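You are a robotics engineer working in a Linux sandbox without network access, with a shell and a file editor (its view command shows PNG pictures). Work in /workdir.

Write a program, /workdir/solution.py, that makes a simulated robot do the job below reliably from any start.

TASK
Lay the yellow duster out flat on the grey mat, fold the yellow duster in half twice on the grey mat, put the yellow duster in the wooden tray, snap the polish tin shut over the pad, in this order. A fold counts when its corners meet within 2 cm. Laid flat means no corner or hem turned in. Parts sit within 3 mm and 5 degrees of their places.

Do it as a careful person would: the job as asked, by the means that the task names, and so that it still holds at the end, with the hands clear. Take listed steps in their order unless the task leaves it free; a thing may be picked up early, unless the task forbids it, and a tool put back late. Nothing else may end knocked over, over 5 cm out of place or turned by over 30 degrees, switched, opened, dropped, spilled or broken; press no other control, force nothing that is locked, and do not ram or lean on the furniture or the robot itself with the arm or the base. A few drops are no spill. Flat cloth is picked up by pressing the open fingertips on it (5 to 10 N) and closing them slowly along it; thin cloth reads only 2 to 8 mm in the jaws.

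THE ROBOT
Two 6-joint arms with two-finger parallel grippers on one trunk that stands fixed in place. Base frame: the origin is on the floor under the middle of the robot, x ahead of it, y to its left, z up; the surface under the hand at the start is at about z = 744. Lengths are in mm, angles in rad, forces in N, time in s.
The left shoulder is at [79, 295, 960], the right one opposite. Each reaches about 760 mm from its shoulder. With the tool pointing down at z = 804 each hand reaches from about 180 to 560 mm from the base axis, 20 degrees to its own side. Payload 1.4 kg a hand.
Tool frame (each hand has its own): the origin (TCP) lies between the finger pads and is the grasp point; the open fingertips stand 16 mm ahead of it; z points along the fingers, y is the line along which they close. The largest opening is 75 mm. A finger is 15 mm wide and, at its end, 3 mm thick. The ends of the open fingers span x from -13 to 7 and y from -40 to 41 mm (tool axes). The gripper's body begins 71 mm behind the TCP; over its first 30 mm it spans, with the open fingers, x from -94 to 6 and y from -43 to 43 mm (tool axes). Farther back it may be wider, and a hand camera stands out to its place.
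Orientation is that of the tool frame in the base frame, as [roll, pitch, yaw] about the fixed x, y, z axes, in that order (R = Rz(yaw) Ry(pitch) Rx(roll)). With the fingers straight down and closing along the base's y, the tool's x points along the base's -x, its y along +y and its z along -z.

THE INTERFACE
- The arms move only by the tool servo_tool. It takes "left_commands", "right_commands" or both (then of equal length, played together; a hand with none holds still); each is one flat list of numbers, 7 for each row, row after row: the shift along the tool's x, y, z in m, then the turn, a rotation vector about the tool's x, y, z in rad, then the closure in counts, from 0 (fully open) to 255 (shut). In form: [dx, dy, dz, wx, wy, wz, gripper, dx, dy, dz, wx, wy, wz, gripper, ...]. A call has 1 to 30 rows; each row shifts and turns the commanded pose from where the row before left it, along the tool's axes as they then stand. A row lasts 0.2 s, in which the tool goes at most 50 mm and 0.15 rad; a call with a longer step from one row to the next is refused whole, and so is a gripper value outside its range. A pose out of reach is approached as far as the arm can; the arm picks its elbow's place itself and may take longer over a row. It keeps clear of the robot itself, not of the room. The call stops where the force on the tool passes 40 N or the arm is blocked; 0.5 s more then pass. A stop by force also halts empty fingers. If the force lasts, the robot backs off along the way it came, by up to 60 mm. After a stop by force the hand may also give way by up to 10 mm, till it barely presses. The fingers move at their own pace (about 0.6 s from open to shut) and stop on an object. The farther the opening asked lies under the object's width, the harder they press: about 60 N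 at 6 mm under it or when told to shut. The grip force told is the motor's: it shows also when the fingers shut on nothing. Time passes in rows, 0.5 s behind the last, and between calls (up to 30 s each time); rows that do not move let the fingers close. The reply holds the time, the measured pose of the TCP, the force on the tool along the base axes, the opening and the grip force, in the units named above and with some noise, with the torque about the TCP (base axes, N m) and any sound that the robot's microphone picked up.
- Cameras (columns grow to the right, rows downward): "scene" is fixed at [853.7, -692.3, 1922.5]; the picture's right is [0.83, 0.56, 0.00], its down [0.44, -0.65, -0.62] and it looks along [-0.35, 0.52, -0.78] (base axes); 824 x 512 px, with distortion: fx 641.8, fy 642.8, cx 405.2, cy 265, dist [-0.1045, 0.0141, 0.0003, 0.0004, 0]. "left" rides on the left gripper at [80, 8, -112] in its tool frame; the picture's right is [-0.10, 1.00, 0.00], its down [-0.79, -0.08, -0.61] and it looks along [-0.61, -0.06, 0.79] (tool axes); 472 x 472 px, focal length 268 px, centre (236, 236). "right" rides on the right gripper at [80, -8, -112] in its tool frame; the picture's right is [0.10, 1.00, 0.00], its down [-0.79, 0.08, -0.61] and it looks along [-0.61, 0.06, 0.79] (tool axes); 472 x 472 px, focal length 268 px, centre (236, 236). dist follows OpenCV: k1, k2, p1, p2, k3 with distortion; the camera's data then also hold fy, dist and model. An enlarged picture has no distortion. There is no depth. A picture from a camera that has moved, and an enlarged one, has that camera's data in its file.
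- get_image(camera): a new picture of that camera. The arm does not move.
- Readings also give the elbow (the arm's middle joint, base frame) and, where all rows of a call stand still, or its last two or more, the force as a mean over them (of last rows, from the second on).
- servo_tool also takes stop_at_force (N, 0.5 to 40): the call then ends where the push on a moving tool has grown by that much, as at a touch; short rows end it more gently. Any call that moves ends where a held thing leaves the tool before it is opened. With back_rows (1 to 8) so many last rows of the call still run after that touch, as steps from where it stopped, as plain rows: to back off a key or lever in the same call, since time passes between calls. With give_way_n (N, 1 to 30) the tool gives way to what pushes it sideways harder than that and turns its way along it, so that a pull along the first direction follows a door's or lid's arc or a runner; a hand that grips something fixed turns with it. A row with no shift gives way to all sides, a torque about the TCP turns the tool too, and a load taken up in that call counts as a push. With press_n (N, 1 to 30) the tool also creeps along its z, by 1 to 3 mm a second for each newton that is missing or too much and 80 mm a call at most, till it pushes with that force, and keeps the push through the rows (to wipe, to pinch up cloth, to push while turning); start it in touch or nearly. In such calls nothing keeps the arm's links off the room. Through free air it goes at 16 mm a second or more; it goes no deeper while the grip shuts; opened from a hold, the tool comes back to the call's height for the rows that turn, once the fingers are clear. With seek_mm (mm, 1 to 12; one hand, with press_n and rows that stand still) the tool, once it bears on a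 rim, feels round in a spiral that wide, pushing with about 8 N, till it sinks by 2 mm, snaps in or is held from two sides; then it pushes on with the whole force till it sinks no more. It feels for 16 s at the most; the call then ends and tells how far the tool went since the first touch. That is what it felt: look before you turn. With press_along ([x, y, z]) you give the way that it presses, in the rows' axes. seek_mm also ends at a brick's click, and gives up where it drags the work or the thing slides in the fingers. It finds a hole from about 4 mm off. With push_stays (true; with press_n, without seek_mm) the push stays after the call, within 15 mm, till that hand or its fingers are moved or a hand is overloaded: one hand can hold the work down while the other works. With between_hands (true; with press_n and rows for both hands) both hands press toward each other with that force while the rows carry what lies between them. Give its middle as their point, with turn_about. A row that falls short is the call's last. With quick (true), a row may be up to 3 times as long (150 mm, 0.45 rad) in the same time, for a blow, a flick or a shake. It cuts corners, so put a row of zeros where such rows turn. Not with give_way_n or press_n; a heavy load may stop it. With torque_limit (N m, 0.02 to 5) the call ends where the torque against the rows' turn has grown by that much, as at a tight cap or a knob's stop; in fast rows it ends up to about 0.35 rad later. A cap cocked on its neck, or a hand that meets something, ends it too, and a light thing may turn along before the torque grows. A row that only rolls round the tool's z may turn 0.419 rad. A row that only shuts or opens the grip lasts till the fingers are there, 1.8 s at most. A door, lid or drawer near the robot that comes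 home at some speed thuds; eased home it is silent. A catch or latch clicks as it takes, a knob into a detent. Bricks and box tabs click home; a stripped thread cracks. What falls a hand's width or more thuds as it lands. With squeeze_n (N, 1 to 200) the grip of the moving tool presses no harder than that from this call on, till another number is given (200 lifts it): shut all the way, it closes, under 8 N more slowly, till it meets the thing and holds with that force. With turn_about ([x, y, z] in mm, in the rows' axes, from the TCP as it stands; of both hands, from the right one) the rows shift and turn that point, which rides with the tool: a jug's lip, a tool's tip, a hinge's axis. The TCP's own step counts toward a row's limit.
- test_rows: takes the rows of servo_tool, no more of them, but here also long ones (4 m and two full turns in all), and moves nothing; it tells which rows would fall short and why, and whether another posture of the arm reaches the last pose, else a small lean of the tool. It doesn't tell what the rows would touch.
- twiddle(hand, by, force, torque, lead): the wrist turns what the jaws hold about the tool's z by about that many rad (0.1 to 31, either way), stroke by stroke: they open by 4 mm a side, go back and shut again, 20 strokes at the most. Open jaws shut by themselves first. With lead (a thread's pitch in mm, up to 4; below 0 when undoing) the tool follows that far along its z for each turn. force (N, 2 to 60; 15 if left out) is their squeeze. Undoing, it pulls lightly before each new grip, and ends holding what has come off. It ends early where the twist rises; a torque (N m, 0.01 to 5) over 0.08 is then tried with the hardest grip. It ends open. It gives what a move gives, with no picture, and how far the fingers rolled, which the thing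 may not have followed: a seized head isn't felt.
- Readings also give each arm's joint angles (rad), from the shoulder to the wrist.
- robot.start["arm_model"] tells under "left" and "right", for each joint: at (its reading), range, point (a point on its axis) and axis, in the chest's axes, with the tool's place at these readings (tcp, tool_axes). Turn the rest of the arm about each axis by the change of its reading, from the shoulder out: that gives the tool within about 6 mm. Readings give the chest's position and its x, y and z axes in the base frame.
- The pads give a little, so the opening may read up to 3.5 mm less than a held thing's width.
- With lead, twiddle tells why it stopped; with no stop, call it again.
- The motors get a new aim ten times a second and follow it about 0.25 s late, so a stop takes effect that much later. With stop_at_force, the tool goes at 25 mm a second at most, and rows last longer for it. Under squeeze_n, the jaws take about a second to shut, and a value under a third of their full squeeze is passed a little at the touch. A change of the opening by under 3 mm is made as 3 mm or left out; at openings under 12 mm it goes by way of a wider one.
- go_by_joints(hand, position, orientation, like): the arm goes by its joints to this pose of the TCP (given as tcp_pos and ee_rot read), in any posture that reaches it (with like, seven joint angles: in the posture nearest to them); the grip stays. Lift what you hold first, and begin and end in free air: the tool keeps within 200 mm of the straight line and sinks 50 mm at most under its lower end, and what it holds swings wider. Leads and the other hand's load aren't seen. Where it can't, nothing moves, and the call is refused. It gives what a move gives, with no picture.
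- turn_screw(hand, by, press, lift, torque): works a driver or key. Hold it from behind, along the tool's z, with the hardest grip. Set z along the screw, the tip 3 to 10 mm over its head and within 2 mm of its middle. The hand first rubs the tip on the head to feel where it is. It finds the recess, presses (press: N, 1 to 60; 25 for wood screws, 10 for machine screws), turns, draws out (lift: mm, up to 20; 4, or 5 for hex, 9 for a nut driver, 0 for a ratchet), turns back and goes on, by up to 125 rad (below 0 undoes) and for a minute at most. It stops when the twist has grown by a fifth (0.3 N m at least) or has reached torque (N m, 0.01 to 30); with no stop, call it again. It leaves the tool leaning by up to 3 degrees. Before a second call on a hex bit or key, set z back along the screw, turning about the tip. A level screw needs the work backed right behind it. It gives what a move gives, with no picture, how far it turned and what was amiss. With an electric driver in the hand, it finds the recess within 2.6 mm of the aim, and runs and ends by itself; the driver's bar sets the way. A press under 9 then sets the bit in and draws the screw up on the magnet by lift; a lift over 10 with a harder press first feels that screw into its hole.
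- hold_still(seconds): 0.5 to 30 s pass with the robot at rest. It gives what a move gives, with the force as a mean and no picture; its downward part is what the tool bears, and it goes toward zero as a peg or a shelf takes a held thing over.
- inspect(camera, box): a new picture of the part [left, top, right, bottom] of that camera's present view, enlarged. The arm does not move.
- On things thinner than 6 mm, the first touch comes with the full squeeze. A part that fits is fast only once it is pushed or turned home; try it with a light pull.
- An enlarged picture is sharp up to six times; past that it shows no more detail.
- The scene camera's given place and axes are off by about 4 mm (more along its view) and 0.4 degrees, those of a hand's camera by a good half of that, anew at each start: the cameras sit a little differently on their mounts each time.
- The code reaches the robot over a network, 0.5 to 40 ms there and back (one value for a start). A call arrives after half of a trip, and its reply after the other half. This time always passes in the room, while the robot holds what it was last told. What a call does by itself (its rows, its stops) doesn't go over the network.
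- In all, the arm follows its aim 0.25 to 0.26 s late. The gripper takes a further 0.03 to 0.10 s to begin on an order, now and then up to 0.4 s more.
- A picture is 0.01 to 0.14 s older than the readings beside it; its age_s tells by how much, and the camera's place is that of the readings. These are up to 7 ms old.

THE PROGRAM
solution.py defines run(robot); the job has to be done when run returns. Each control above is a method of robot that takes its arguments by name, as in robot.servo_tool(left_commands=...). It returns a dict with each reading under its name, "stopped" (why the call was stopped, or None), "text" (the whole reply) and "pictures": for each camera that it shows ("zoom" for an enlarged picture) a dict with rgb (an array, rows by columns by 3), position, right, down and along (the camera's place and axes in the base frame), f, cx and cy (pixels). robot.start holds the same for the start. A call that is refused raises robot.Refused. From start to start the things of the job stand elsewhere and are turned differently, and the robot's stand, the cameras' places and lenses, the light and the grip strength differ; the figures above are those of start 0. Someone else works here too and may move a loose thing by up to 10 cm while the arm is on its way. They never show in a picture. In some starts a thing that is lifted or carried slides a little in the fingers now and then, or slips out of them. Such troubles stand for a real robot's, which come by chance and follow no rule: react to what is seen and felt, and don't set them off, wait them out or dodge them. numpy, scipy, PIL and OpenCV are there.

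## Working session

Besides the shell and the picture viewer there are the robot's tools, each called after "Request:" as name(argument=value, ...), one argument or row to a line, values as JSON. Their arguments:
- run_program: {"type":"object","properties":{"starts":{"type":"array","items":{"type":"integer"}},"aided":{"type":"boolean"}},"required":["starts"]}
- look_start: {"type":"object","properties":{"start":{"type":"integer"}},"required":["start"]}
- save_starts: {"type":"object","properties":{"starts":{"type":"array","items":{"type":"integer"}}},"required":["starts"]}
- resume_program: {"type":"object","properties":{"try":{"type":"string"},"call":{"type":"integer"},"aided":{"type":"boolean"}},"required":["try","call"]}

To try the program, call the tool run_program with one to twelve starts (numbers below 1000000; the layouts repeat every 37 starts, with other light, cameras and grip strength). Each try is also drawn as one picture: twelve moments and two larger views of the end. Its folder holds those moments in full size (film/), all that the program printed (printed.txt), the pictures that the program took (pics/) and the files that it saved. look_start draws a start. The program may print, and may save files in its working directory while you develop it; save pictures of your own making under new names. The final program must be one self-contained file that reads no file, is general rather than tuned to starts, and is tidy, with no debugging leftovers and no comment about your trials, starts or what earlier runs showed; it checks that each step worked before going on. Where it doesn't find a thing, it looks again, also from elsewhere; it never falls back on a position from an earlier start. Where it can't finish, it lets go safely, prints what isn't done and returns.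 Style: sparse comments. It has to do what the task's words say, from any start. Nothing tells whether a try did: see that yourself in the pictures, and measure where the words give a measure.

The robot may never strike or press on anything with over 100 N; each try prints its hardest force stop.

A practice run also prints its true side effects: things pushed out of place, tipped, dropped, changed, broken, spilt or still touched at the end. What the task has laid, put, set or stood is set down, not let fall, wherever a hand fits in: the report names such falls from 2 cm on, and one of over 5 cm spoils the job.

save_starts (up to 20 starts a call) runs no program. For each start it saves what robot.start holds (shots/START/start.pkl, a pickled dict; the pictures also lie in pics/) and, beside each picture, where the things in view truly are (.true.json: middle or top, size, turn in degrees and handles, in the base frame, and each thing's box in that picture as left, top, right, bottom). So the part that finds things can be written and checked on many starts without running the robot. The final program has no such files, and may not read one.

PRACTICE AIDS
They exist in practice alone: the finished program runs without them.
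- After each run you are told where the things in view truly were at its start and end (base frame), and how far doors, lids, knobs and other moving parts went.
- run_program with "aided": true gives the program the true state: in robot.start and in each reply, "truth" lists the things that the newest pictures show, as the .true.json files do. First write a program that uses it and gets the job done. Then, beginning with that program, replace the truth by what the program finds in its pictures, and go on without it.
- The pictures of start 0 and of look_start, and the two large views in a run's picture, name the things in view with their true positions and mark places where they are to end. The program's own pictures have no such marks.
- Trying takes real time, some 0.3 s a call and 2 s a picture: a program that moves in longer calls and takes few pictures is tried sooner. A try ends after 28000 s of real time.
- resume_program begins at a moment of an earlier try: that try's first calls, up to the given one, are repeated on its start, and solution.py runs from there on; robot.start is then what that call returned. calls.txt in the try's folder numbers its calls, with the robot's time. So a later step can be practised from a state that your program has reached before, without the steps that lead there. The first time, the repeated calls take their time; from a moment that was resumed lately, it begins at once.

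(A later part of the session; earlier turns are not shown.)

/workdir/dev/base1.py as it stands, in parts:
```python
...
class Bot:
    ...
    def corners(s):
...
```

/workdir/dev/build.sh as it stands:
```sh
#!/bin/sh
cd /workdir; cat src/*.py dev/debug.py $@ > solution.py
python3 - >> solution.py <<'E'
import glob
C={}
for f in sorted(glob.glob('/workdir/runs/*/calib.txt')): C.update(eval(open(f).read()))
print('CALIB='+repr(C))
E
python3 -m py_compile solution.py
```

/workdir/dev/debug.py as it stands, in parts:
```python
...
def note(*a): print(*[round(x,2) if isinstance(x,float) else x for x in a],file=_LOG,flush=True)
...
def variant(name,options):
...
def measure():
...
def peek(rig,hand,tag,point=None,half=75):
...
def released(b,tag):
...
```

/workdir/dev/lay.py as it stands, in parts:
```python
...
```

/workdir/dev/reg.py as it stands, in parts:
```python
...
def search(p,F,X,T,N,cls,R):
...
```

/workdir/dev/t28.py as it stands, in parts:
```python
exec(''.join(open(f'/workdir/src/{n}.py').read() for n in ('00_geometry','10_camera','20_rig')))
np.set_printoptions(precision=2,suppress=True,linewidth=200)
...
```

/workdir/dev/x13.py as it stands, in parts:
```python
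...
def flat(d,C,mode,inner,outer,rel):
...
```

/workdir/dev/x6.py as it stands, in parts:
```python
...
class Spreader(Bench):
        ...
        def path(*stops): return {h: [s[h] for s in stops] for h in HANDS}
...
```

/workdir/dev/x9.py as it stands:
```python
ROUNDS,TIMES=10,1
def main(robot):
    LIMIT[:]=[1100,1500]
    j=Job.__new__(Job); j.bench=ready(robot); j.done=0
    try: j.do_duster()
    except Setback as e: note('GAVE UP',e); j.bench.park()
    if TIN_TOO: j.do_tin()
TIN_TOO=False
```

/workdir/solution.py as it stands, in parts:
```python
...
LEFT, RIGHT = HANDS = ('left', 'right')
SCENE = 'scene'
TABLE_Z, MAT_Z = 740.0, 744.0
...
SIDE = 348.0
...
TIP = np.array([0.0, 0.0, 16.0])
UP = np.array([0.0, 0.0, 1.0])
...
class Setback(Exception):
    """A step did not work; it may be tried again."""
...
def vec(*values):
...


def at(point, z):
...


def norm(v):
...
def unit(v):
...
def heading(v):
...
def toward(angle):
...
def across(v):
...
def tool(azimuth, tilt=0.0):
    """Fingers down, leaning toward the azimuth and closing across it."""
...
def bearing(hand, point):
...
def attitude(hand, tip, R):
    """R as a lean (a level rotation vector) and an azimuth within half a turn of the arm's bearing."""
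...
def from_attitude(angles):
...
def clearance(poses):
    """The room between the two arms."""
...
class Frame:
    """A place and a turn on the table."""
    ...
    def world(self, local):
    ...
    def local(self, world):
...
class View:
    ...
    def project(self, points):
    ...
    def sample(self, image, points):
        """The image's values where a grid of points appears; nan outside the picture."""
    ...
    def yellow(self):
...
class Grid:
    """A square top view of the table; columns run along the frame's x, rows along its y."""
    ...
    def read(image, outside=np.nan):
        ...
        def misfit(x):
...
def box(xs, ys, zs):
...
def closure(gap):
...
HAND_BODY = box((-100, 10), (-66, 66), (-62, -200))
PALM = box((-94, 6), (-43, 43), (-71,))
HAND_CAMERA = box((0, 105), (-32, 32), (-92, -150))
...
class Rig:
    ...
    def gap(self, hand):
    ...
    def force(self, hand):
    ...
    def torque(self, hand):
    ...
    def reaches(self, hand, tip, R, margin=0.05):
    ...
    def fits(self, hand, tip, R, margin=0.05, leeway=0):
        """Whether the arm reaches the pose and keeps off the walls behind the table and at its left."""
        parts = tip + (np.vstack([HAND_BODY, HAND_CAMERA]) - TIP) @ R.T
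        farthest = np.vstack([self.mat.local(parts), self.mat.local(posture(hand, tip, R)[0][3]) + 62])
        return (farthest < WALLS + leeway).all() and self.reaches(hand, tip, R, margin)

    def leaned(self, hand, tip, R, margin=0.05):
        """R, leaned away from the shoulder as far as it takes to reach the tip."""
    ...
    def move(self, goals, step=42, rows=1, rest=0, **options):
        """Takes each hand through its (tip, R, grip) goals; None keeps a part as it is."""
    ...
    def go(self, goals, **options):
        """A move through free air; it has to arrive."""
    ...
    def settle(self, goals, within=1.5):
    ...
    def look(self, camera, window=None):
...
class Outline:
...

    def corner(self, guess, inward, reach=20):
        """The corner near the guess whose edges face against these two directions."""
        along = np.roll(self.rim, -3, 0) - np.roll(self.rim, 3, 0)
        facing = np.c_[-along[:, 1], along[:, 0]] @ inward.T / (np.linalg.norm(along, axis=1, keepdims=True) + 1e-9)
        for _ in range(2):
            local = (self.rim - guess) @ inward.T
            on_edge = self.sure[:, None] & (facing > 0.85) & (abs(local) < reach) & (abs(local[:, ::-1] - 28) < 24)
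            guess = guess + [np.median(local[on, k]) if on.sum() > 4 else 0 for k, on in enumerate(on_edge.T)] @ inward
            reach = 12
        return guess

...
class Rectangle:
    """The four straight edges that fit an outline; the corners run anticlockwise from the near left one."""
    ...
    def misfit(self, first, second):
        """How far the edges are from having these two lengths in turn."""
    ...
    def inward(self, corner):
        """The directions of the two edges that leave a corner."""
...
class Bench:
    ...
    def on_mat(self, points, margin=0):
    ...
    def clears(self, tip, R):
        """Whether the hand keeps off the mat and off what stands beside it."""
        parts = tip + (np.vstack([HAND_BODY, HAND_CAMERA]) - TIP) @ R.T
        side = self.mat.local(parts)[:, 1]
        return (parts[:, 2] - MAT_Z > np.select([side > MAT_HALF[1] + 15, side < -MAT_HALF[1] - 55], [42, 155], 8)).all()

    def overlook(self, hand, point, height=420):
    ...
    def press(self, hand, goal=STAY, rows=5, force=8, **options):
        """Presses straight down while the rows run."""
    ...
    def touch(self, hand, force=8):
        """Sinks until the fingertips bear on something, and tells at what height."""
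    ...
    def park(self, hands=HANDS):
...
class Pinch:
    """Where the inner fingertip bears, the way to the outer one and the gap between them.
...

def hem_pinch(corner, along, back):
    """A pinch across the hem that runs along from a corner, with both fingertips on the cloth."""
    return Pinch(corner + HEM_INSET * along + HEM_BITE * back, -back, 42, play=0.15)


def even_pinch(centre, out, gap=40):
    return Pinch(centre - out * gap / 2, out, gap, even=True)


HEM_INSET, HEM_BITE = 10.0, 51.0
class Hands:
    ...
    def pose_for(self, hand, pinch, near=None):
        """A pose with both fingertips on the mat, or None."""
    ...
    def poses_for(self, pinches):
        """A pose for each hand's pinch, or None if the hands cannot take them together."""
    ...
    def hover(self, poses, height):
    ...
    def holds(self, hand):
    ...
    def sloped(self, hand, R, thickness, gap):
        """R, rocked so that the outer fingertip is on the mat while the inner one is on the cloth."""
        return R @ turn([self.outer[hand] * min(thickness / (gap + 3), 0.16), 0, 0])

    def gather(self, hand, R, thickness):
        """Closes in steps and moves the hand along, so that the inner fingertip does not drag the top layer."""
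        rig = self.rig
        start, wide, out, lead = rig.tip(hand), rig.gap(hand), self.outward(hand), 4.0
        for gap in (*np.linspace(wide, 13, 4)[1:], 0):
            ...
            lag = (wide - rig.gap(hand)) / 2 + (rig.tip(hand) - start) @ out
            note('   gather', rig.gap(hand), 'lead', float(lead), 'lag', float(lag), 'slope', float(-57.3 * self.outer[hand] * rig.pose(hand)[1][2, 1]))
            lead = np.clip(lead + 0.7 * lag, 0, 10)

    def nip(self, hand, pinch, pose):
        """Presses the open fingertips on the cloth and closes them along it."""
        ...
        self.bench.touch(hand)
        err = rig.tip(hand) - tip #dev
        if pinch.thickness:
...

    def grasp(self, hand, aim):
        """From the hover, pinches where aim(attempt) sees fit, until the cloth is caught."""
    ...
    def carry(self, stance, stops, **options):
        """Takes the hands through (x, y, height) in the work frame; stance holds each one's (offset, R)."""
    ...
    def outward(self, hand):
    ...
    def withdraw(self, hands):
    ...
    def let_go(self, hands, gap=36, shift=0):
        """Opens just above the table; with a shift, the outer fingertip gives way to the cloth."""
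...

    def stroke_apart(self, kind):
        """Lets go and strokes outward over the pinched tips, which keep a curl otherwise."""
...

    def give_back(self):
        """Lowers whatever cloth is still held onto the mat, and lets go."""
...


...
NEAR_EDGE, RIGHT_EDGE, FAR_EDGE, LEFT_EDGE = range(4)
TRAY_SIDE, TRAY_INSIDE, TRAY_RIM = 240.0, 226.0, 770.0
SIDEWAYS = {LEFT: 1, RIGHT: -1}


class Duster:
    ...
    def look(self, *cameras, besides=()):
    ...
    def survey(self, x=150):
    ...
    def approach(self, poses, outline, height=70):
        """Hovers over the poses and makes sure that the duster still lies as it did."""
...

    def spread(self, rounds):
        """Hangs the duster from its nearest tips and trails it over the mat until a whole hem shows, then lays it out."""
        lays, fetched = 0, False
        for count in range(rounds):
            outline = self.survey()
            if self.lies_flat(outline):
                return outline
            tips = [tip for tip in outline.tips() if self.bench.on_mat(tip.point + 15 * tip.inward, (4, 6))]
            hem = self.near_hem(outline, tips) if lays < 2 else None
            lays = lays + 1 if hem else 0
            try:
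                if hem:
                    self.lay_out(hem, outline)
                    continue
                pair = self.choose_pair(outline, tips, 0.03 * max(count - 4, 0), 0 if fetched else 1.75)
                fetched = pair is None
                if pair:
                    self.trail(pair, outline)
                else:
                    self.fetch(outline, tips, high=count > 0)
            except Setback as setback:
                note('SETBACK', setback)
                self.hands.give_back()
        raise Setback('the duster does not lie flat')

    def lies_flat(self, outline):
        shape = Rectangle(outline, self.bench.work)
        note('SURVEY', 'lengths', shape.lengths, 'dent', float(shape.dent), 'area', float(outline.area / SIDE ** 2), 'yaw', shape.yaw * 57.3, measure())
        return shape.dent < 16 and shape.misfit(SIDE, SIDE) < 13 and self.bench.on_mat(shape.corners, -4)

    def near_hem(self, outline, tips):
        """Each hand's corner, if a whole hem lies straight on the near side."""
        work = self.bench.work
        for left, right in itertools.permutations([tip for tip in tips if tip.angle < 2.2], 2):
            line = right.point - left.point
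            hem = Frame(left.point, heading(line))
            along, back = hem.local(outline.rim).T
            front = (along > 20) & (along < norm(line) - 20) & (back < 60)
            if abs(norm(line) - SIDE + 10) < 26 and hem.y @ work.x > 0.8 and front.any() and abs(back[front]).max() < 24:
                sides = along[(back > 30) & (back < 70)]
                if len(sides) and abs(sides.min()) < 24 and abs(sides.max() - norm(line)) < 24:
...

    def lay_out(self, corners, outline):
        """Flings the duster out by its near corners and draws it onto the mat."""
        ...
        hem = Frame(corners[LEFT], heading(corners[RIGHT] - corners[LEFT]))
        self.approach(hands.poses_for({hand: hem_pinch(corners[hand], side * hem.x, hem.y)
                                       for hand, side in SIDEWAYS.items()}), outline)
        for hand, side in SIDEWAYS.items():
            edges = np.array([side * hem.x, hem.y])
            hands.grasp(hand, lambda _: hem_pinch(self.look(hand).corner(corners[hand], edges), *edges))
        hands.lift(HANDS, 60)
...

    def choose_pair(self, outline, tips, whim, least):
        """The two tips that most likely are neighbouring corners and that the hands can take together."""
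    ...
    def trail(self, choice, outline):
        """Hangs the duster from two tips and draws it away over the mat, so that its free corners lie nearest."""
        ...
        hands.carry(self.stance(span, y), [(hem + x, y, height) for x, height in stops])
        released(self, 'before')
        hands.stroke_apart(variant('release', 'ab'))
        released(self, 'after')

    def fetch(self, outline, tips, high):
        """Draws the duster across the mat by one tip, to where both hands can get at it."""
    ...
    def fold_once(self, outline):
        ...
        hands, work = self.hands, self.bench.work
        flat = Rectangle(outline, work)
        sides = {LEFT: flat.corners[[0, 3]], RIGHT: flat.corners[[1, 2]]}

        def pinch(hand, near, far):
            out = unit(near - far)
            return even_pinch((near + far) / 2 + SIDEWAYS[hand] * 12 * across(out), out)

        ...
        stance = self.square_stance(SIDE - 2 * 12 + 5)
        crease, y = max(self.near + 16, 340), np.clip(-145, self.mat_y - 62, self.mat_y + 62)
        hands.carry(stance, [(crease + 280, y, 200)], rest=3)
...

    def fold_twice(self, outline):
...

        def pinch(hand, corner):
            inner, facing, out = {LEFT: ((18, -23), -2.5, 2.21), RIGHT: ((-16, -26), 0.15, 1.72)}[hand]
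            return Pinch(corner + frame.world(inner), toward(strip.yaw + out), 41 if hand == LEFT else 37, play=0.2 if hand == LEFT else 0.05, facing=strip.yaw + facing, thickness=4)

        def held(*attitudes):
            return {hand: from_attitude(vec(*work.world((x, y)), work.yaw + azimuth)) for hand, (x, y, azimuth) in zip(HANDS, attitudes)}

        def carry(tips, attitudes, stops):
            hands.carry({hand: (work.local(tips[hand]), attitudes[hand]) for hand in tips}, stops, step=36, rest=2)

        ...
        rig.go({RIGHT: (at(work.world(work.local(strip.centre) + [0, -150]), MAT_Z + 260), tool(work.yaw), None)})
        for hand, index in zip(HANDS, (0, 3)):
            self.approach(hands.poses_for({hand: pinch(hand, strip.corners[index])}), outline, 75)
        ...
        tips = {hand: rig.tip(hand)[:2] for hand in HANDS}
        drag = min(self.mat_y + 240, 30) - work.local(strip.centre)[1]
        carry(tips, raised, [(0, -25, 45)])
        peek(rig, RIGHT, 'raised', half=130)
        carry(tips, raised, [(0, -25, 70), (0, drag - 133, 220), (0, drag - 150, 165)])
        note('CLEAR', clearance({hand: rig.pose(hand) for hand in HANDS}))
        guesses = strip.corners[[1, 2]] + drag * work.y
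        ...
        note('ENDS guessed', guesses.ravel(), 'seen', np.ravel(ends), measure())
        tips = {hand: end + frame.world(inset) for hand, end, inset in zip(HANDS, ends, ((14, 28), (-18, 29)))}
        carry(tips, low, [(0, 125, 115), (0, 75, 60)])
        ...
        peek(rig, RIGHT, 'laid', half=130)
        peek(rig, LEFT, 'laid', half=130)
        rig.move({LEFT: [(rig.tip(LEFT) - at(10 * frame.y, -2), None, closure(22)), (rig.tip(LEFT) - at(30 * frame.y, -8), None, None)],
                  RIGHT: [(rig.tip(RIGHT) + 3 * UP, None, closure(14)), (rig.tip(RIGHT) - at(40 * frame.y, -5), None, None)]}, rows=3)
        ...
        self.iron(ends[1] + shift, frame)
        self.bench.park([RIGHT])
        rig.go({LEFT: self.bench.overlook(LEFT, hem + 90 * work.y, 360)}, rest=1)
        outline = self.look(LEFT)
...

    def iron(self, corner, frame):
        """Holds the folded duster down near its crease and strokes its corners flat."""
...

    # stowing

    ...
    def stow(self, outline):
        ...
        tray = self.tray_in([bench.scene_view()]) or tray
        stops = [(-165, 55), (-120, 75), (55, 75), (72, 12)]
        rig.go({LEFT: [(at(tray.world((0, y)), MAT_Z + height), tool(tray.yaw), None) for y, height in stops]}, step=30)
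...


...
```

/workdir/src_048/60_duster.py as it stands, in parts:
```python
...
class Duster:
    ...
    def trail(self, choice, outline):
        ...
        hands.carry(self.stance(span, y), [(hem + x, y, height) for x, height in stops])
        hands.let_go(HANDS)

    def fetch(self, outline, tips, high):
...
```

View /workdir/view/a.jpg

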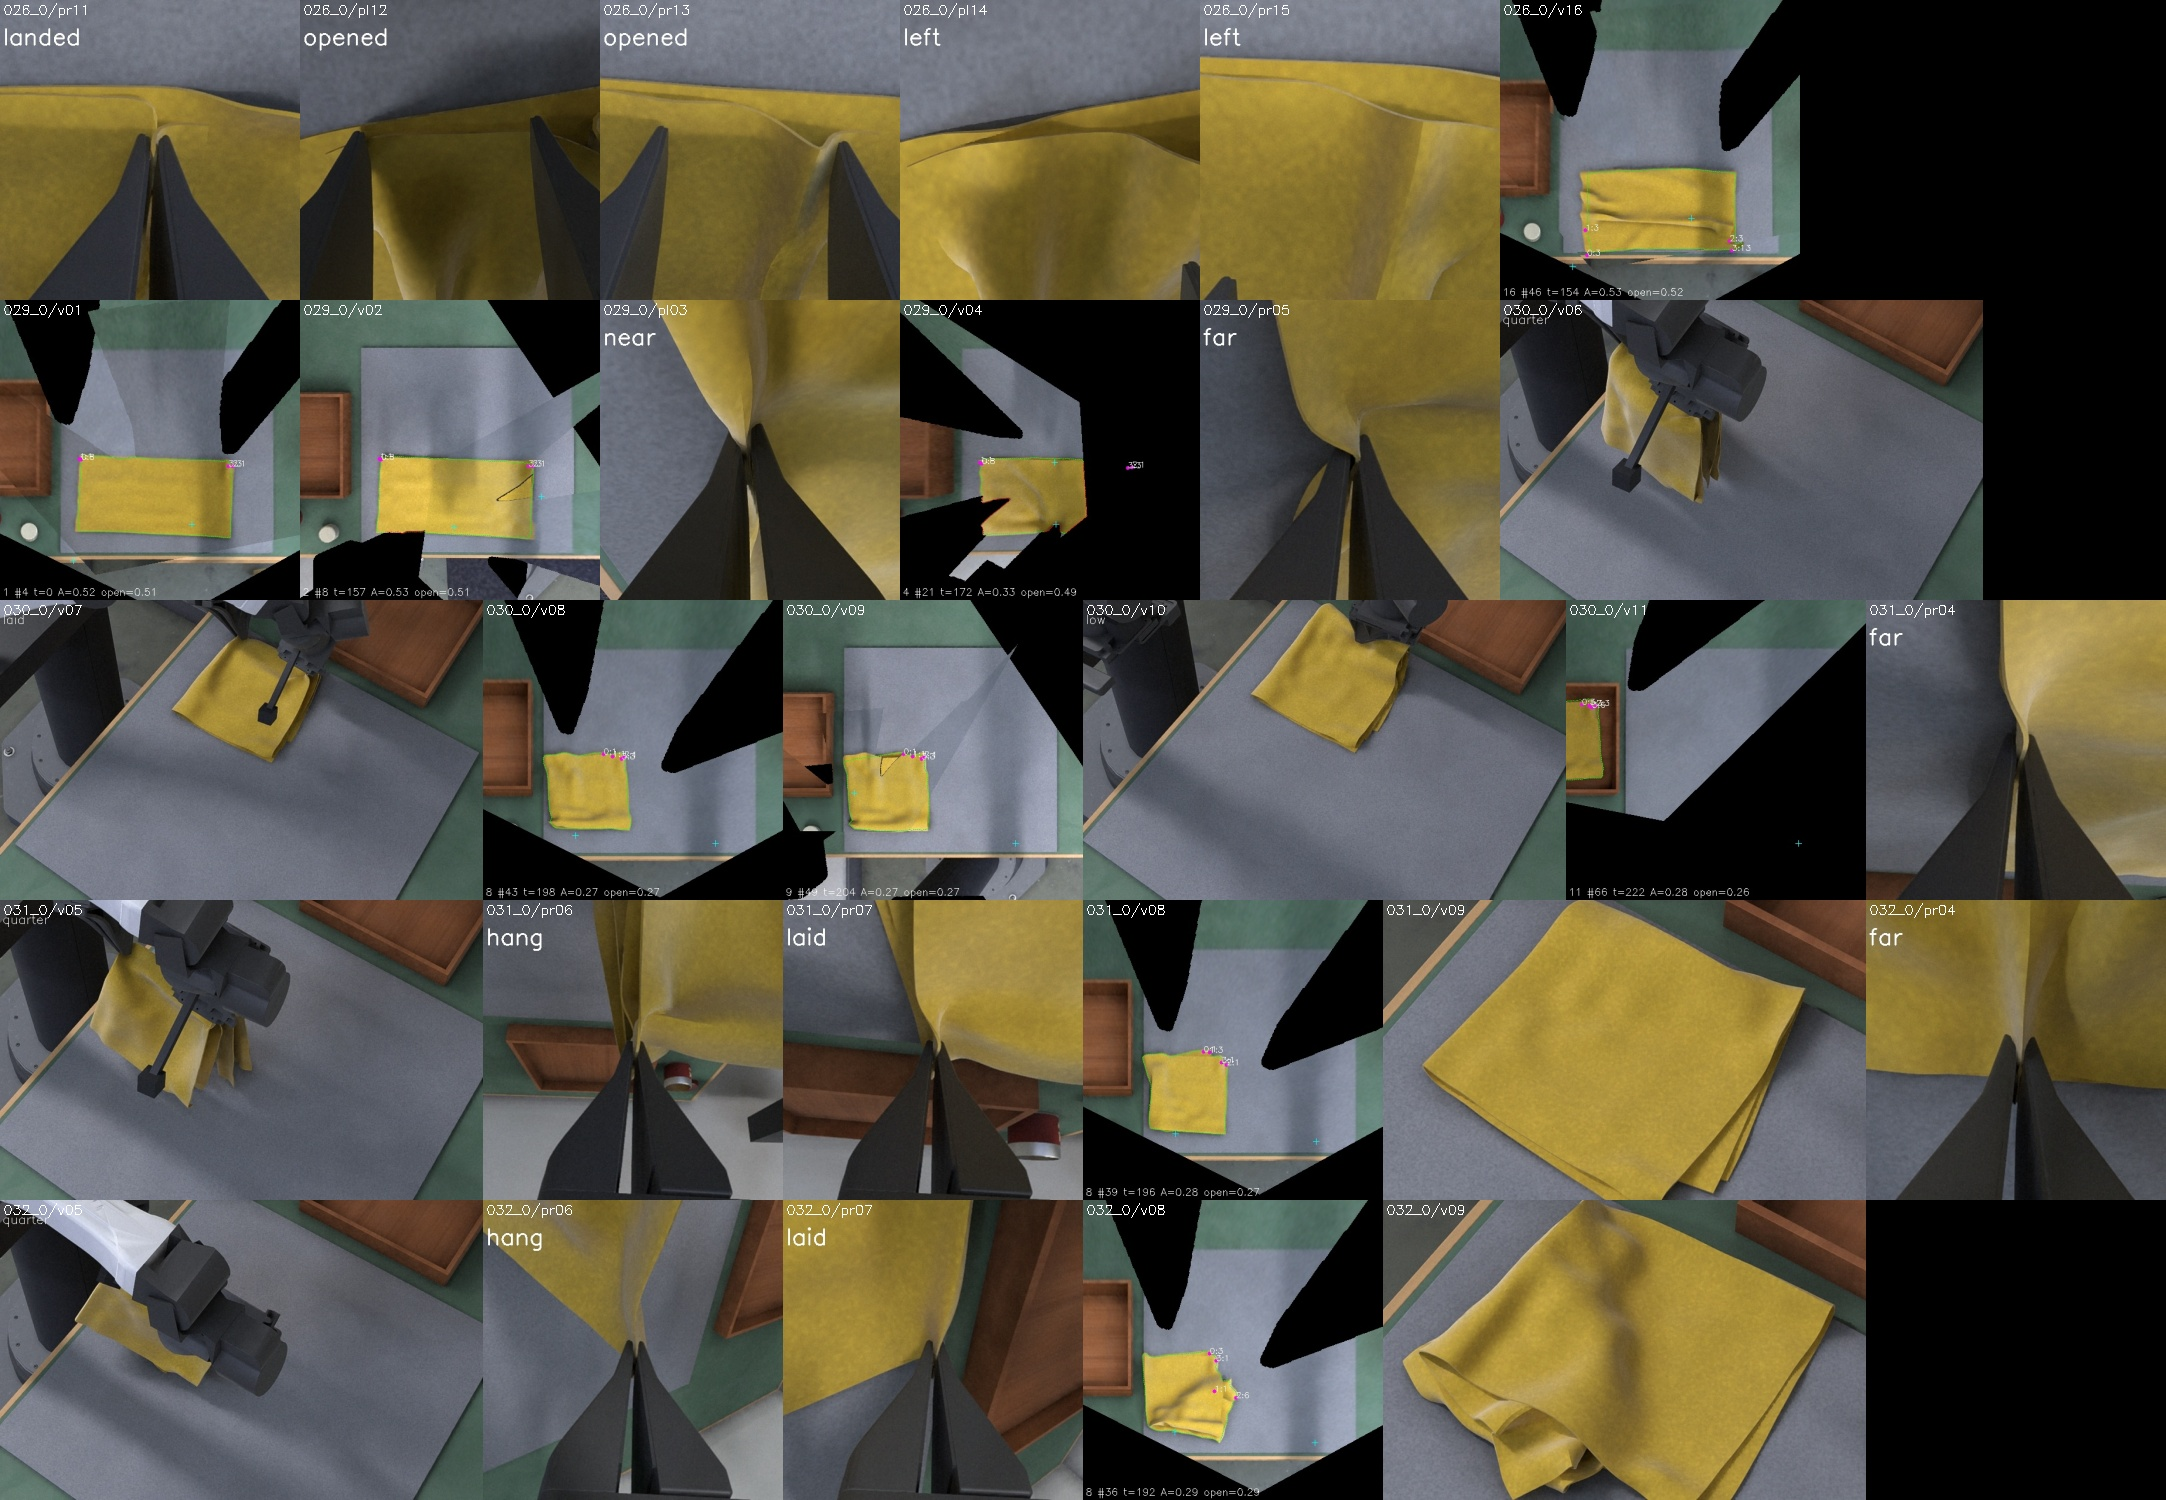

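```bash
cd /workdir; python3 dev/lay.py 049 0 29 | grep -E "==|STRIP"; for s in 0 29 2 5 9 22; do echo == $s; L=runs/049_start$s/log.txt; grep ^STRIP $L | sed 's/.*TRUE//' | cut -c1-90;  sed -n '/^STRIP/,/raised/p' $L | grep -E "gather|NIP right" | tail -5 | sed 's/   gather//' | cut -c1-110 | tr '\n' '|'; echo;  sed -n '/^STRIP/,/raised/p' $L | grep -E "^PEEK" | sed 's/pairs.*//' | cut -c9-170; done
```

```text
== 0
STRIP      [-4, 15, 2] [1, 5, 1]
== 29
STRIP      [0, 3, 13] [-2, -4, 7]
== 0
 [[529, 30, 746], [528, 25, 745], [513, -333, 745], [509, -318, 747]] pairs [ 5.  5. 16. 1
 28.9 lead 4.0 lag 2.29 slope 3.63| 20.4 lead 5.6 lag 0.81 slope 4.73| 12.9 lead 6.17 lag -4.01 slope 6.69| 6.3 lead 3.36 lag -2.26 slope 6.48|NIP right => 2.1 at [514.6  26.4] err [-0.3 -0.3 -0.1] att [  2.3 -19.9   6.7]|
right nip [521.6   8.8 746.9] 2.1 [-2.4 -1.   1.3] TRUE [[520, 13, 752], [526, 21, 745], [512, -327, 745], [508, -310, 747]] 
right raised [518.5 -18.2 787.9] 2.0 [0.3 0.5 0.2] TRUE [[515, -13, 793], [517, 29, 745], [512, -327, 745], [508, -310, 747]] 
== 29
 [[531, -338, 745], [531, -335, 758], [531, 15, 759], [533, 19, 752]] pairs [13. 13.  8.  
 28.9 lead 4.0 lag 3.64 slope 4.14| 20.2 lead 6.55 lag 0.2 slope 4.53| 11.5 lead 6.68 lag -0.32 slope 5.73| 3.3 lead 6.46 lag 0.76 slope 6.91|NIP right => 3.3 at [505.1  36.7] err [-1.2 -1.  -0.2] att [  2.7 -19.9   7.8]|
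right nip [514.2  20.8 743.3] 3.3 [-1.1  4.8 10.2] TRUE [[528, -324, 745], [528, -318, 758], [526, 18, 759], [528, 21, 745]] 
right raised [505.1 -12.8 783.8] 1.6 [-1.6  1.6  0.1] TRUE [[528, -324, 745], [529, -317, 758], [520, -21, 794], [516, 28, 754]] 
== 2
 [[524, -321, 757], [524, -323, 749], [526, 35, 745], [511, 8, 759]] pairs [ 8.  8. 34. 34
 29.0 lead 4.0 lag 2.73 slope 4.46| 20.8 lead 5.91 lag 0.98 slope 4.99| 11.8 lead 6.6 lag -5.14 slope 7.9| 2.0 lead 3.01 lag -7.12 slope 8.65|NIP right => 2.0 at [511.2  29.7] err [-0.4 -0.  -2.4] att [  2.8 -19.9   7.9]|
right nip [519.7   6.1 740.7] 2.0 [-2.9 -0.2  8.8] TRUE [[522, -314, 757], [523, -317, 749], [529, 14, 745], [512, 11, 747]] 
right raised [512.1 -26.3 783. ] 2.0 [-3.8  0.1 -0.1] TRUE [[522, -314, 757], [523, -317, 749], [517, -9, 794], [508, -21, 786]] 
== 5
 [[517, 19, 745], [518, 14, 747], [512, -340, 755], [511, -337, 745]] pairs [ 5.  5. 10. 1
 29.0 lead 4.0 lag 3.3 slope 4.42| 20.8 lead 6.31 lag -0.99 slope 4.84| 13.2 lead 5.61 lag -7.17 slope 7.66| 4.0 lead 0.59 lag -5.96 slope 8.54|NIP right => 4.0 at [503.2  22.5] err [-2.  -0.9 -1.8] att [  2.5 -17.    8.2]|
right nip [508.6  -0.2 742.2] 4.0 [ 1.6  1.8 10.5] TRUE [[516, -7, 745], [512, -6, 755], [512, -330, 755], [510, -332, 746]] 
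right raised [504.4 -31.6 782.1] 3.6 [-2.3 -1.   0.2] TRUE [[505, -31, 785], [505, -41, 795], [512, -330, 755], [510, -332, 746]] 
== 9
 [[525, 41, 745], [523, -318, 745], [524, -313, 747], [525, 35, 748]] pairs [7. 5. 5. 7.] 
 28.7 lead 4.0 lag -0.27 slope 4.21| 18.5 lead 3.81 lag -0.15 slope 5.17| 11.9 lead 3.7 lag -0.67 slope 6.01| 5.6 lead 3.24 lag -1.71 slope 6.02|NIP right => 5.6 at [513.4  32.5] err [-0.6 -0.9  1.4] att [  3.  -19.8   8.7]|
right nip [518.3  15.1 745.8] 5.6 [-1.3  3.1 10.2] TRUE [[524, 20, 744], [522, -309, 745], [523, -303, 747], [522, 18, 750]] 
right raised [512.9 -19.6 783.8] 2.8 [-1.1  0.8  0.7] TRUE [[509, -9, 782], [522, -309, 745], [523, -303, 747], [515, -16, 786]] 
== 22
 [[516, 38, 745], [514, 35, 750], [515, -321, 746], [514, -317, 745]] pairs [6. 6. 4. 4.] 
 29.4 lead 4.0 lag 1.5 slope 3.6| 18.5 lead 5.05 lag -0.4 slope 4.6| 11.9 lead 4.77 lag -2.59 slope 6.41| 2.4 lead 2.96 lag -4.61 slope 7.12|NIP right => 2.4 at [502.7  32.8] err [0.3 0.6 0.1] att [  2.5 -17.    8.3]|
right nip [510.1  12.3 744.8] 2.4 [-0.6  4.3  9.2] TRUE [[513, 21, 745], [500, 19, 770], [512, -310, 746], [511, -309, 745]] 
right raised [507.8 -21.5 783.7] 2.4 [-1.2 -0.5  0.4] TRUE [[508, -10, 785], [503, -34, 801], [512, -310, 746], [511, -309, 745]] 
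```

```bash
cd /workdir; cat > dev/flats.py <<'E'
import re,cv2,sys,numpy as np
ims=[]
for s in sys.argv[2:]:
    d=f'runs/{sys.argv[1]}_start{s}'; L=[l for l in open(d+'/log.txt') if not l.startswith('  #')]; last=None
    for l in L:
        if l.startswith('VIEW'): last=l
        if l.startswith('SURVEY') and float(re.search(r'area ([\d.]+)',l).group(1))>.94:
            n=int(last.split()[1]); im=cv2.imread(f'{d}/v{n:02d}.jpg')[70:430,90:430].copy(); cv2.putText(im,f'{s} v{n} '+last.split('open')[1][:5],(3,14),0,.5,(255,255,255),1)
            cv2.putText(im,' '.join(x.split('.')[0] for x in re.search(r'\[(.*?)\]',l).group(1).split())+' d'+re.search(r'dent (\d+)',l).group(1),(3,352),0,.55,(0,255,255),1); ims.append(cv2.resize(im,None,fx=.85,fy=.85,interpolation=cv2.INTER_AREA))
ims=ims[:24]
while len(ims)%6: ims.append(ims[0]*0)
cv2.imwrite('view/a.jpg',np.vstack([np.hstack(ims[i:i+6]) for i in range(0,len(ims),6)]))
E
python3 dev/flats.py 049 1 3 10 2 5 29
```

```text
(no output)
```

View /workdir/view/a.jpg

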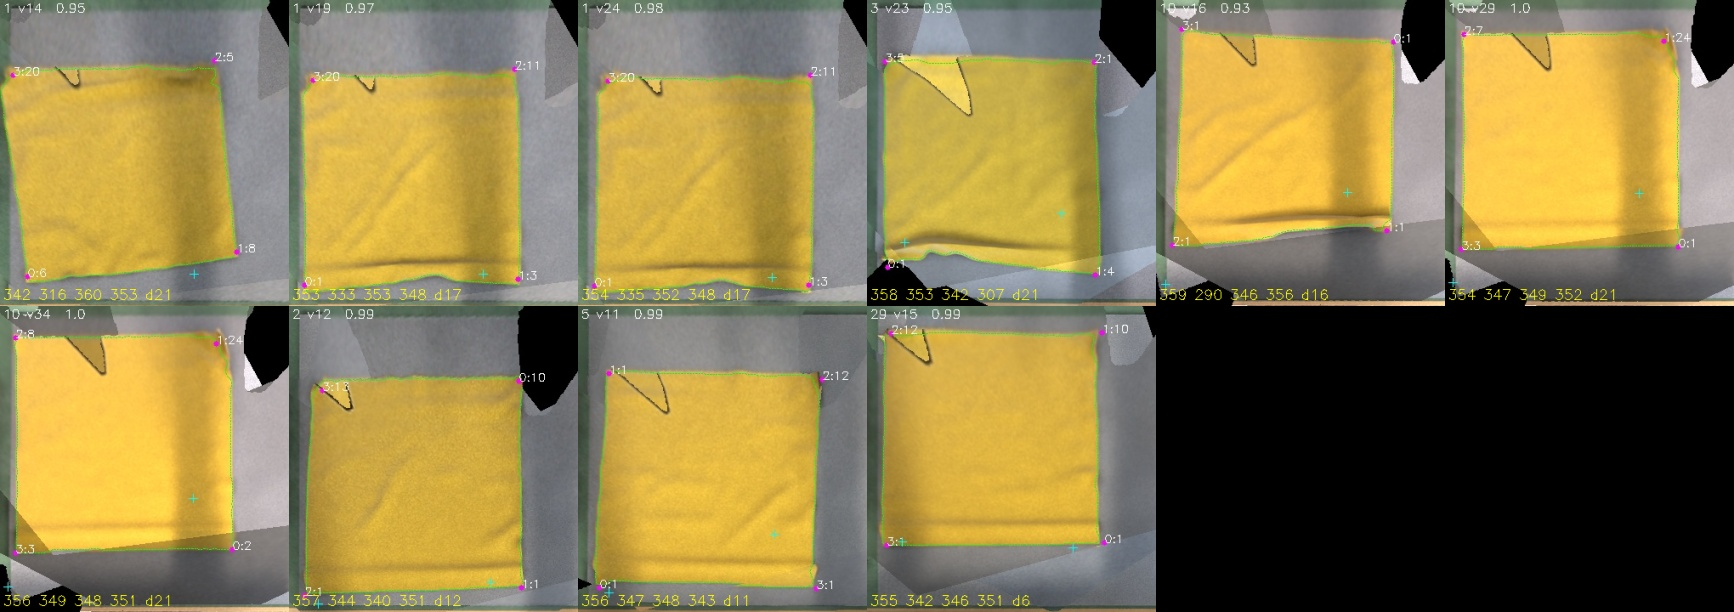

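```bash
cd /workdir; cat > dev/ed.py <<'E'
def sub(f,a,b):
    s=open(f).read(); assert s.count(a)==1,(f,a,s.count(a)); open(f,'w').write(s.replace(a,b))
def between(f,a,b,new):
    s=open(f).read(); i=s.index(a); j=s.index(b,i+len(a)); open(f,'w').write(s[:i]+new+s[j:])
G,C,R,O,B,H,D,T,J=['/workdir/src/'+n+'.py' for n in '00_geometry 10_camera 20_rig 30_outline 40_bench 50_hands 60_duster 70_tin 80_run'.split()]
E
python3 - <<'E'
import sys; sys.path.insert(0,'dev')
from ed import *
between(H,"    def stroke_apart(","    def give_back(","")
sub(D,"""        released(self, 'before')
        hands.stroke_apart(variant('release', 'ab'))
        released(self, 'after')
""","        hands.let_go(HANDS)\n")
sub(H,"return Pinch(corner + HEM_INSET * along + HEM_BITE * back, -back, 42, play=0.15)","return Pinch(corner + HEM_INSET * along + HEM_BITE * back, -back, 42, play=0.15, facing=facing)")
sub(H,"def hem_pinch(corner, along, back):","def hem_pinch(corner, along, back, facing):")
sub(H,"def even_pinch(centre, out, gap=40):\n    return Pinch(centre - out * gap / 2, out, gap, even=True)","def even_pinch(centre, out, facing=None, gap=40):\n    return Pinch(centre - out * gap / 2, out, gap, even=True, facing=facing)")
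between(H,"    def nip(self","        err = rig.tip","""    def alight(self, hand, pinch, pose):
        \"\"\"Sets the open fingertips down.\"\"\"
        tip, R = pose
        self.outer[hand], self.bite[hand] = np.sign(R[:2, 1] @ pinch.out), pinch.gap
        for height in (30, 6):
            self.rig.move({hand: (tip + height * UP, self.sloped(hand, R, pinch.thickness, pinch.gap), closure(pinch.gap))}, step=30)
        self.bench.touch(hand)

    def nip(self, hand, pinch, pose):
        \"\"\"Presses the open fingertips on the cloth and closes them along it.\"\"\"
        rig = self.rig
        tip, R = pose
        self.alight(hand, pinch, pose)
""")
sub(H,"min(thickness / (gap + 3), 0.16)","min(thickness / (gap + 3), 0.2)")
sub(H,"'slope', float(-57.3 * self.outer[hand] * rig.pose(hand)[1][2, 1]))","'slope', float(-57.3 * self.outer[hand] * rig.pose(hand)[1][2, 1]), 'outer', float(-self.outer[hand] * 1000 * rig.torque(hand) @ R[:, 0] / max(rig.force(hand)[2], 6) / (rig.gap(hand) / 2 + 3)))")
sub(H,"    def give_back(self):","""    def smooth(self, hand, point, out, slack):
        \"\"\"Sets the fingertips on both sides of a pleat by the rim and spreads them.\"\"\"
        rig = self.rig
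        pinch = Pinch(point - 48 * out, out, 40, play=0.3)
        pose = self.pose_for(hand, pinch)
        if pose:
            self.hover({hand: pose}, 60)
            self.alight(hand, pinch, pose)
            self.level(hand)
            self.bench.press(hand, (rig.tip(hand) + slack / 2 * self.outward(hand), None, closure(40 + slack)), rows=6)
            rig.move({hand: (rig.tip(hand) + 90 * UP, None, None)})

    def prodding(self, hand, point, azimuths):
        \"\"\"The steepest way for the shut fingers to touch the point, or None.\"\"\"
        tip = at(point, MAT_Z)
        ways = [self.rig.leaned(hand, tip, tool(azimuth)) for azimuth in azimuths]
        return next((R for R in ways if self.rig.reaches(hand, tip, R) and self.bench.clears(tip, R)), None)

    def pat(self, hand, point, out, R):
        \"\"\"Combs a curled corner outward and presses it down.\"\"\"
        rig = self.rig
        start = point - 52 * out
        rig.go({hand: [(at(start, MAT_Z + height), R, closure(2)) for height in (50, 14)]}, step=30)
        level = self.bench.touch(hand, 5)
        rig.settle({hand: (at(start, level + 7), R, None)})
        rig.move({hand: (at(point - 22 * out, level + 6), R, None)}, step=12)
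        note('   comb', rig.tip(hand) - at(point, level), rig.force(hand))
        rig.move({hand: (at(point + 3 * out, level + 5), R, None)}, step=12)
        note('   comb', rig.tip(hand) - at(point, level), rig.force(hand))
        rig.move({hand: [(rig.tip(hand) + 20 * UP, R, None), (at(point - 10 * out, level + 20), R, None), (at(point - 10 * out, level + 8), R, None)]})
        self.bench.touch(hand, 8)
        self.bench.press(hand, (rig.tip(hand) + at(8 * out, 0), None, None), rows=2)
        rig.move({hand: [(rig.tip(hand) + height * UP, None, None) for height in (15, 90)]})

    def give_back(self):""")
sub(B,"""        parts = tip + (np.vstack([HAND_BODY, HAND_CAMERA]) - TIP) @ R.T
        side =""","""        parts = tip + (np.vstack([PALM, box((-100, 10), (-66, 66), (-101, -200)), HAND_CAMERA]) - TIP) @ R.T
        side =""")
sub(B,"[42, 155], 8)","[36, 155], 12)")

between(D,"    def spread(self","    def near_hem(",'''    def spread(self, rounds):
        """Hangs the duster from its nearest tips and trails it over the mat until a whole hem shows, then lays it out."""
        lays, spans = 0, [0]
        for count in range(rounds):
            try:
                outline = self.survey()
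                if lays:
                    outline = self.tidy(outline)
                    if self.lies_flat(outline):
                        return outline
                note('SURVEY', *flatness(self, outline))
                tips = [tip for tip in outline.tips() if self.bench.on_mat(tip.point + 15 * tip.inward, (4, 6))]
                hem = self.near_hem(outline, tips) if lays < 2 else None
                lays = lays + 1 if hem else 0
                if hem:
                    self.lay_out(hem, outline)
                    continue
                pair = self.choose_pair(outline, tips, 0.03 * min(max(count - 4, 0), 8), 1.75 if spans[-1] or not count else 0)
                spans.append(norm(pair[LEFT][0].point - pair[RIGHT][0].point) if pair else 0)
                if len(spans) > 3 and np.ptp(spans[-3:]) < 40 and max(spans[-3:]) < SIDE - 20:
                    spans[-1] = 0
                if spans[-1]:
                    self.trail(pair, outline)
                else:
                    self.fetch(outline, tips, high=count > 0)
            except Setback as setback:
                note('SETBACK', setback)
                self.hands.give_back()
        raise Setback('the duster does not lie flat')

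    def lies_flat(self, outline):
        shape = Rectangle(outline, self.bench.work)
        return shape.dent < 13 and shape.misfit(SIDE, SIDE) < 12 and self.bench.on_mat(shape.corners, -4)

    def tidy(self, outline):
        """Pats down the far corners of a duster that is nearly flat, and smooths its near hem."""
        for attempt in range(4):
            shape = Rectangle(outline, self.bench.work)
            if outline.area < 0.9 * SIDE ** 2 or shape.dent > 36:
                break
            note('SURVEY', *flatness(self, outline))
            middle, along = shape.middle(FAR_EDGE)
            side, depth = Frame(middle, heading(along)).local(outline.rim).T
            slack = np.where((depth > 270) & (abs(side) < 160) & outline.sure, SIDE - depth, 0)
            curled = {hand: index for hand, index in zip(HANDS, (3, 2))
                      if not attempt or attempt < 2 and outline.distance(shape.corners[index]) > 9}
            if slack.max() < 9 and not curled:
                break
            for hand, index in curled.items():
                self.pat_corner(hand, shape.corners[index], shape.inward(index))
            if slack.max() >= 9:
                point = outline.rim[slack.argmax()]
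                hand = LEFT if point[1] > -60 else RIGHT
                note('SMOOTH', hand, float(slack.max()), point)
                self.bench.park(set(HANDS) - {hand})
                self.hands.smooth(hand, point, across(along), min(slack.max() + 8, 34))
            outline = self.survey()
        return outline

    def pat_corner(self, hand, corner, inward):
        out, ahead = -unit(inward.sum(0)), bearing(hand, corner)
        R = self.hands.prodding(hand, corner, (ahead, ahead + SIDEWAYS[hand] * np.pi / 2))
        note('PAT', hand, corner, R is not None and np.degrees(attitude(hand, corner, R)))
        if R is not None:
            self.rig.go({hand: [(at(corner - 45 * out, MAT_Z + height), R, closure(2)) for height in (150, 70)]}, rest=1)
            self.hands.pat(hand, self.look(hand).corner(corner, inward), out, R)
            peek(self.rig, hand, 'patted', at(corner, 750), half=60)
            self.bench.park([hand])

''')
sub(O,"    def corner(self, guess, inward, reach=20):","""    def distance(self, point):
        return np.linalg.norm(self.rim - point, axis=1).min()

    def corner(self, guess, inward, reach=20):""")
sub(D,"hem_pinch(corners[hand], side * hem.x, hem.y)\n","hem_pinch(corners[hand], side * hem.x, hem.y, FACING[hand])\n")
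sub(D,"corner(corners[hand], edges), *edges))","corner(corners[hand], edges), *edges, FACING[hand]))")
sub(D,"SIDEWAYS = {LEFT: 1, RIGHT: -1}\n","SIDEWAYS = {LEFT: 1, RIGHT: -1}\nFACING = {LEFT: -np.pi / 2, RIGHT: None}\n")
sub(D,"return even_pinch((near + far) / 2 + SIDEWAYS[hand] * 12 * across(out), out)","return even_pinch((near + far) / 2 + SIDEWAYS[hand] * 12 * across(out), out, FACING[hand])")
sub(D,"crease, y = max(self.near + 16, 340), np.clip(-145, self.mat_y - 62, self.mat_y + 62)","crease, y = max(self.near + 16, 300), np.clip(-205, self.mat_y - 62, self.mat_y + 62)")
sub(D,"        flat = Rectangle(outline, work)\n","        flat = Rectangle(outline, work)\n        note('SURVEY', *flatness(self, outline))\n")

between(D,"        def pinch(hand, corner):\n            inner, facing","        def held(",'''        def pinch(hand, corner):
            if hand == LEFT:
                return Pinch(corner + frame.world((18, -23)), toward(strip.yaw + 2.21), 41, play=0.2, facing=strip.yaw - 2.5, thickness=4)
            return Pinch(corner + frame.world((-17, -29)), toward(strip.yaw + 1.72), 40, play=0.05, facing=strip.yaw + 0.15, thickness=6)

        def take(hand, index):
            hands.grasp(hand, lambda _: pinch(hand, self.look(SCENE, hand).corner(strip.corners[index], strip.inward(index))))

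''')
between(D,"        for hand, index in zip(HANDS, (0, 3)):","        drag = min(",'''        self.approach(hands.poses_for({LEFT: pinch(LEFT, strip.corners[0])}), outline, 75)
        take(LEFT, 0)
        rig.go({LEFT: (rig.tip(LEFT) + 10 * UP, raised[LEFT], None)})
        self.approach(hands.poses_for({RIGHT: pinch(RIGHT, strip.corners[3])}), outline, 75)
        for attempt in range(3):
            take(RIGHT, 3)
            peek(rig, RIGHT, 'nip')
            tips = {hand: rig.tip(hand)[:2] for hand in HANDS}
            if self.peels_both(strip.corners[3], frame):
                break
        else:
            raise Setback('the fingers do not catch both layers')
        note('CLEAR', clearance({hand: rig.pose(hand) for hand in HANDS}))
''')
sub(D,"""        carry(tips, raised, [(0, -25, 45)])
        peek(rig, RIGHT, 'raised', half=130)
        carry(tips, raised, [(0, -25, 70), (0, drag - 133, 220), (0, drag - 150, 165)])
""","""        carry(tips, raised, [(0, -35, 70), (0, drag / 2 - 85, 220), (0, drag - 133, 220), (0, drag - 150, 165)])
""")
sub(D,"((14, 28), (-18, 29))","((14, 28), (-19, 29))")
between(D,"        peek(rig, LEFT, 'laid', half=130)\n","        self.bench.park([RIGHT])\n        rig.go({LEFT: self.bench.overlook(LEFT, hem",'''        rig.move({LEFT: [(rig.tip(LEFT) - at(10 * frame.y, -2), None, closure(22)), (rig.tip(LEFT) - at(30 * frame.y, -8), None, None)]}, rows=3)
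        hands.withdraw([LEFT])
        hem = np.mean(ends, 0) + shift
        self.pin(ends[1] + shift + frame.world((-45, strip.width / 2)), frame)
        peek(rig, RIGHT, 'pinned', half=130)
        rig.move({RIGHT: [(rig.tip(RIGHT) + 3 * UP, None, closure(16)), (rig.tip(RIGHT) - at(40 * frame.y, -5), None, None)]}, rows=3)
        peek(rig, RIGHT, 'freed', half=130)
        self.iron(ends[1] + shift, frame)
''')
between(D,"    def iron(self","    # stowing",'''    def peels_both(self, corner, frame):
        """Peels the held corner back; if a layer stays on the mat, puts it down again."""
        rig = self.rig
        tip, R = rig.pose(RIGHT)
        rig.go({RIGHT: (tip + at(-45 * frame.y, 50), R, None)}, rest=1, step=30)
        view = rig.look(RIGHT)
        spots = Grid(Frame(corner + frame.world((-18, -20)), frame.yaw), 14, 2).level(MAT_Z + 2)
        left = np.nanmean(view.sample(view.yellow(), spots))
        marked(view, spots, f'peel {left:.2f}')
        if left < 0.25 and self.hands.holds(RIGHT):
            return True
        rig.go({RIGHT: [(tip + at(8 * frame.y, 22), R, None), (tip + at(3 * frame.y, 7), R, None)]}, step=25)
        self.hands.let_go([RIGHT], 30, 14)
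        return False

    def pin(self, crease, frame):
        """Presses the left hand's fingertips on the folded duster just inside its crease."""
        rig, R = self.rig, tool(frame.yaw)
        rig.go({LEFT: [(at(rig.tip(LEFT), MAT_Z + 100), None, closure(2)), (at(crease, MAT_Z + 90), R, None)]}, rest=1)
        along, beyond = Frame(crease, frame.yaw).local(self.look(LEFT).rim).T
        edge = beyond[(abs(along) < 25) & (abs(beyond) < 25)]
        note('PIN', float(np.median(edge)) if len(edge) else None, clearance({hand: rig.pose(hand) for hand in HANDS}))
        spot = crease + frame.y * ((np.median(edge) if len(edge) else 0) - 15)
        rig.go({LEFT: [(at(spot, MAT_Z + height), R, None) for height in (50, 18)]}, step=30)
        self.bench.touch(LEFT)
        self.bench.press(LEFT, force=22, push_stays=True)

    def iron(self, corner, frame):
        """Strokes the corners of the pinned duster flat."""
        rig, bench = self.rig, self.bench
        R, start = from_attitude(vec(*frame.world((0.4, -0.2)), frame.yaw + 0.1)), at(corner + frame.world((-13, 55)), MAT_Z)
        rig.go({RIGHT: [(rig.tip(RIGHT) + 40 * UP, None, None), (start + 55 * UP, R, closure(4)), (start + 16 * UP, R, None)]}, step=30)
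        note('CLEAR', clearance({hand: rig.pose(hand) for hand in HANDS}))
        bench.touch(RIGHT, 4)
        pin = rig.tip(LEFT) #dev
        bench.press(RIGHT, (rig.tip(RIGHT) - at(80 * frame.y, 0), None, None), rows=10, force=4)
        note('IRON', rig.tip(RIGHT) - start, rig.force(RIGHT), rig.force(LEFT), rig.tip(LEFT) - pin)
        rig.go({RIGHT: (rig.tip(RIGHT) + 60 * UP, None, None)})
        peek(rig, RIGHT, 'after', at(corner, 750), half=60)
        rig.go({LEFT: [(rig.tip(LEFT) + height * UP, None, None) for height in (14, 90)]}, step=14)
        peek(rig, RIGHT, 'unpinned', at(corner, 750), half=60)

''')
sub(D,"stops = [(-165, 55), (-120, 75), (55, 75), (72, 12)]","stops = [(-165, 55), (-120, 75), (-70, 72), (-10, 48), (35, 28), (74, 13)]")
E
cat >> dev/debug.py <<'E'
def flatness(d,o):
    s=Rectangle(o,d.bench.work); return 'lengths',s.lengths,'dent',float(s.dent),'area',float(o.area/SIDE**2),'yaw',s.yaw*57.3,measure()
def marked(view,spots,tag):
    im=view.rgb[...,::-1].copy(); P=view.project(spots[[0,0,-1,-1],[0,-1,-1,0]]).round().astype(np.int32); cv2.polylines(im,[P],True,(0,0,255)); _S['img']+=1
    cv2.imwrite(f"pr{_S['img']:02d}.jpg",cv2.putText(im,tag,(4,70),0,1.2,(255,255,255),2)); note('PEEK',_S['img'],'right raised',tag,measure())
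E
dev/build.sh dev/x9.py; sed -i 's/LIMIT\[:\]=\[1100,1500\]/LIMIT[:]=[1100,1400]/' dev/x9.py; dev/build.sh dev/x9.py; python3 - <<'E'
import sys; sys.path.insert(0,'/workdir')
import ast,builtins
src=open('/workdir/solution.py').read(); t=ast.parse(src)
names={n.id for n in ast.walk(t) if isinstance(n,ast.Name) and isinstance(n.ctx,ast.Load)}
defs={n.id for n in ast.walk(t) if isinstance(n,ast.Name) and isinstance(n.ctx,ast.Store)}|{n.name for n in ast.walk(t) if isinstance(n,(ast.FunctionDef,ast.ClassDef,ast.ExceptHandler))}|{n.arg for n in ast.walk(t) if isinstance(n,ast.arg)}|{(a.asname or a.name) for n in ast.walk(t) if isinstance(n,(ast.Import,ast.ImportFrom)) for a in n.names}|set(dir(builtins))
print(names-defs)
E
```

```text
set()
```

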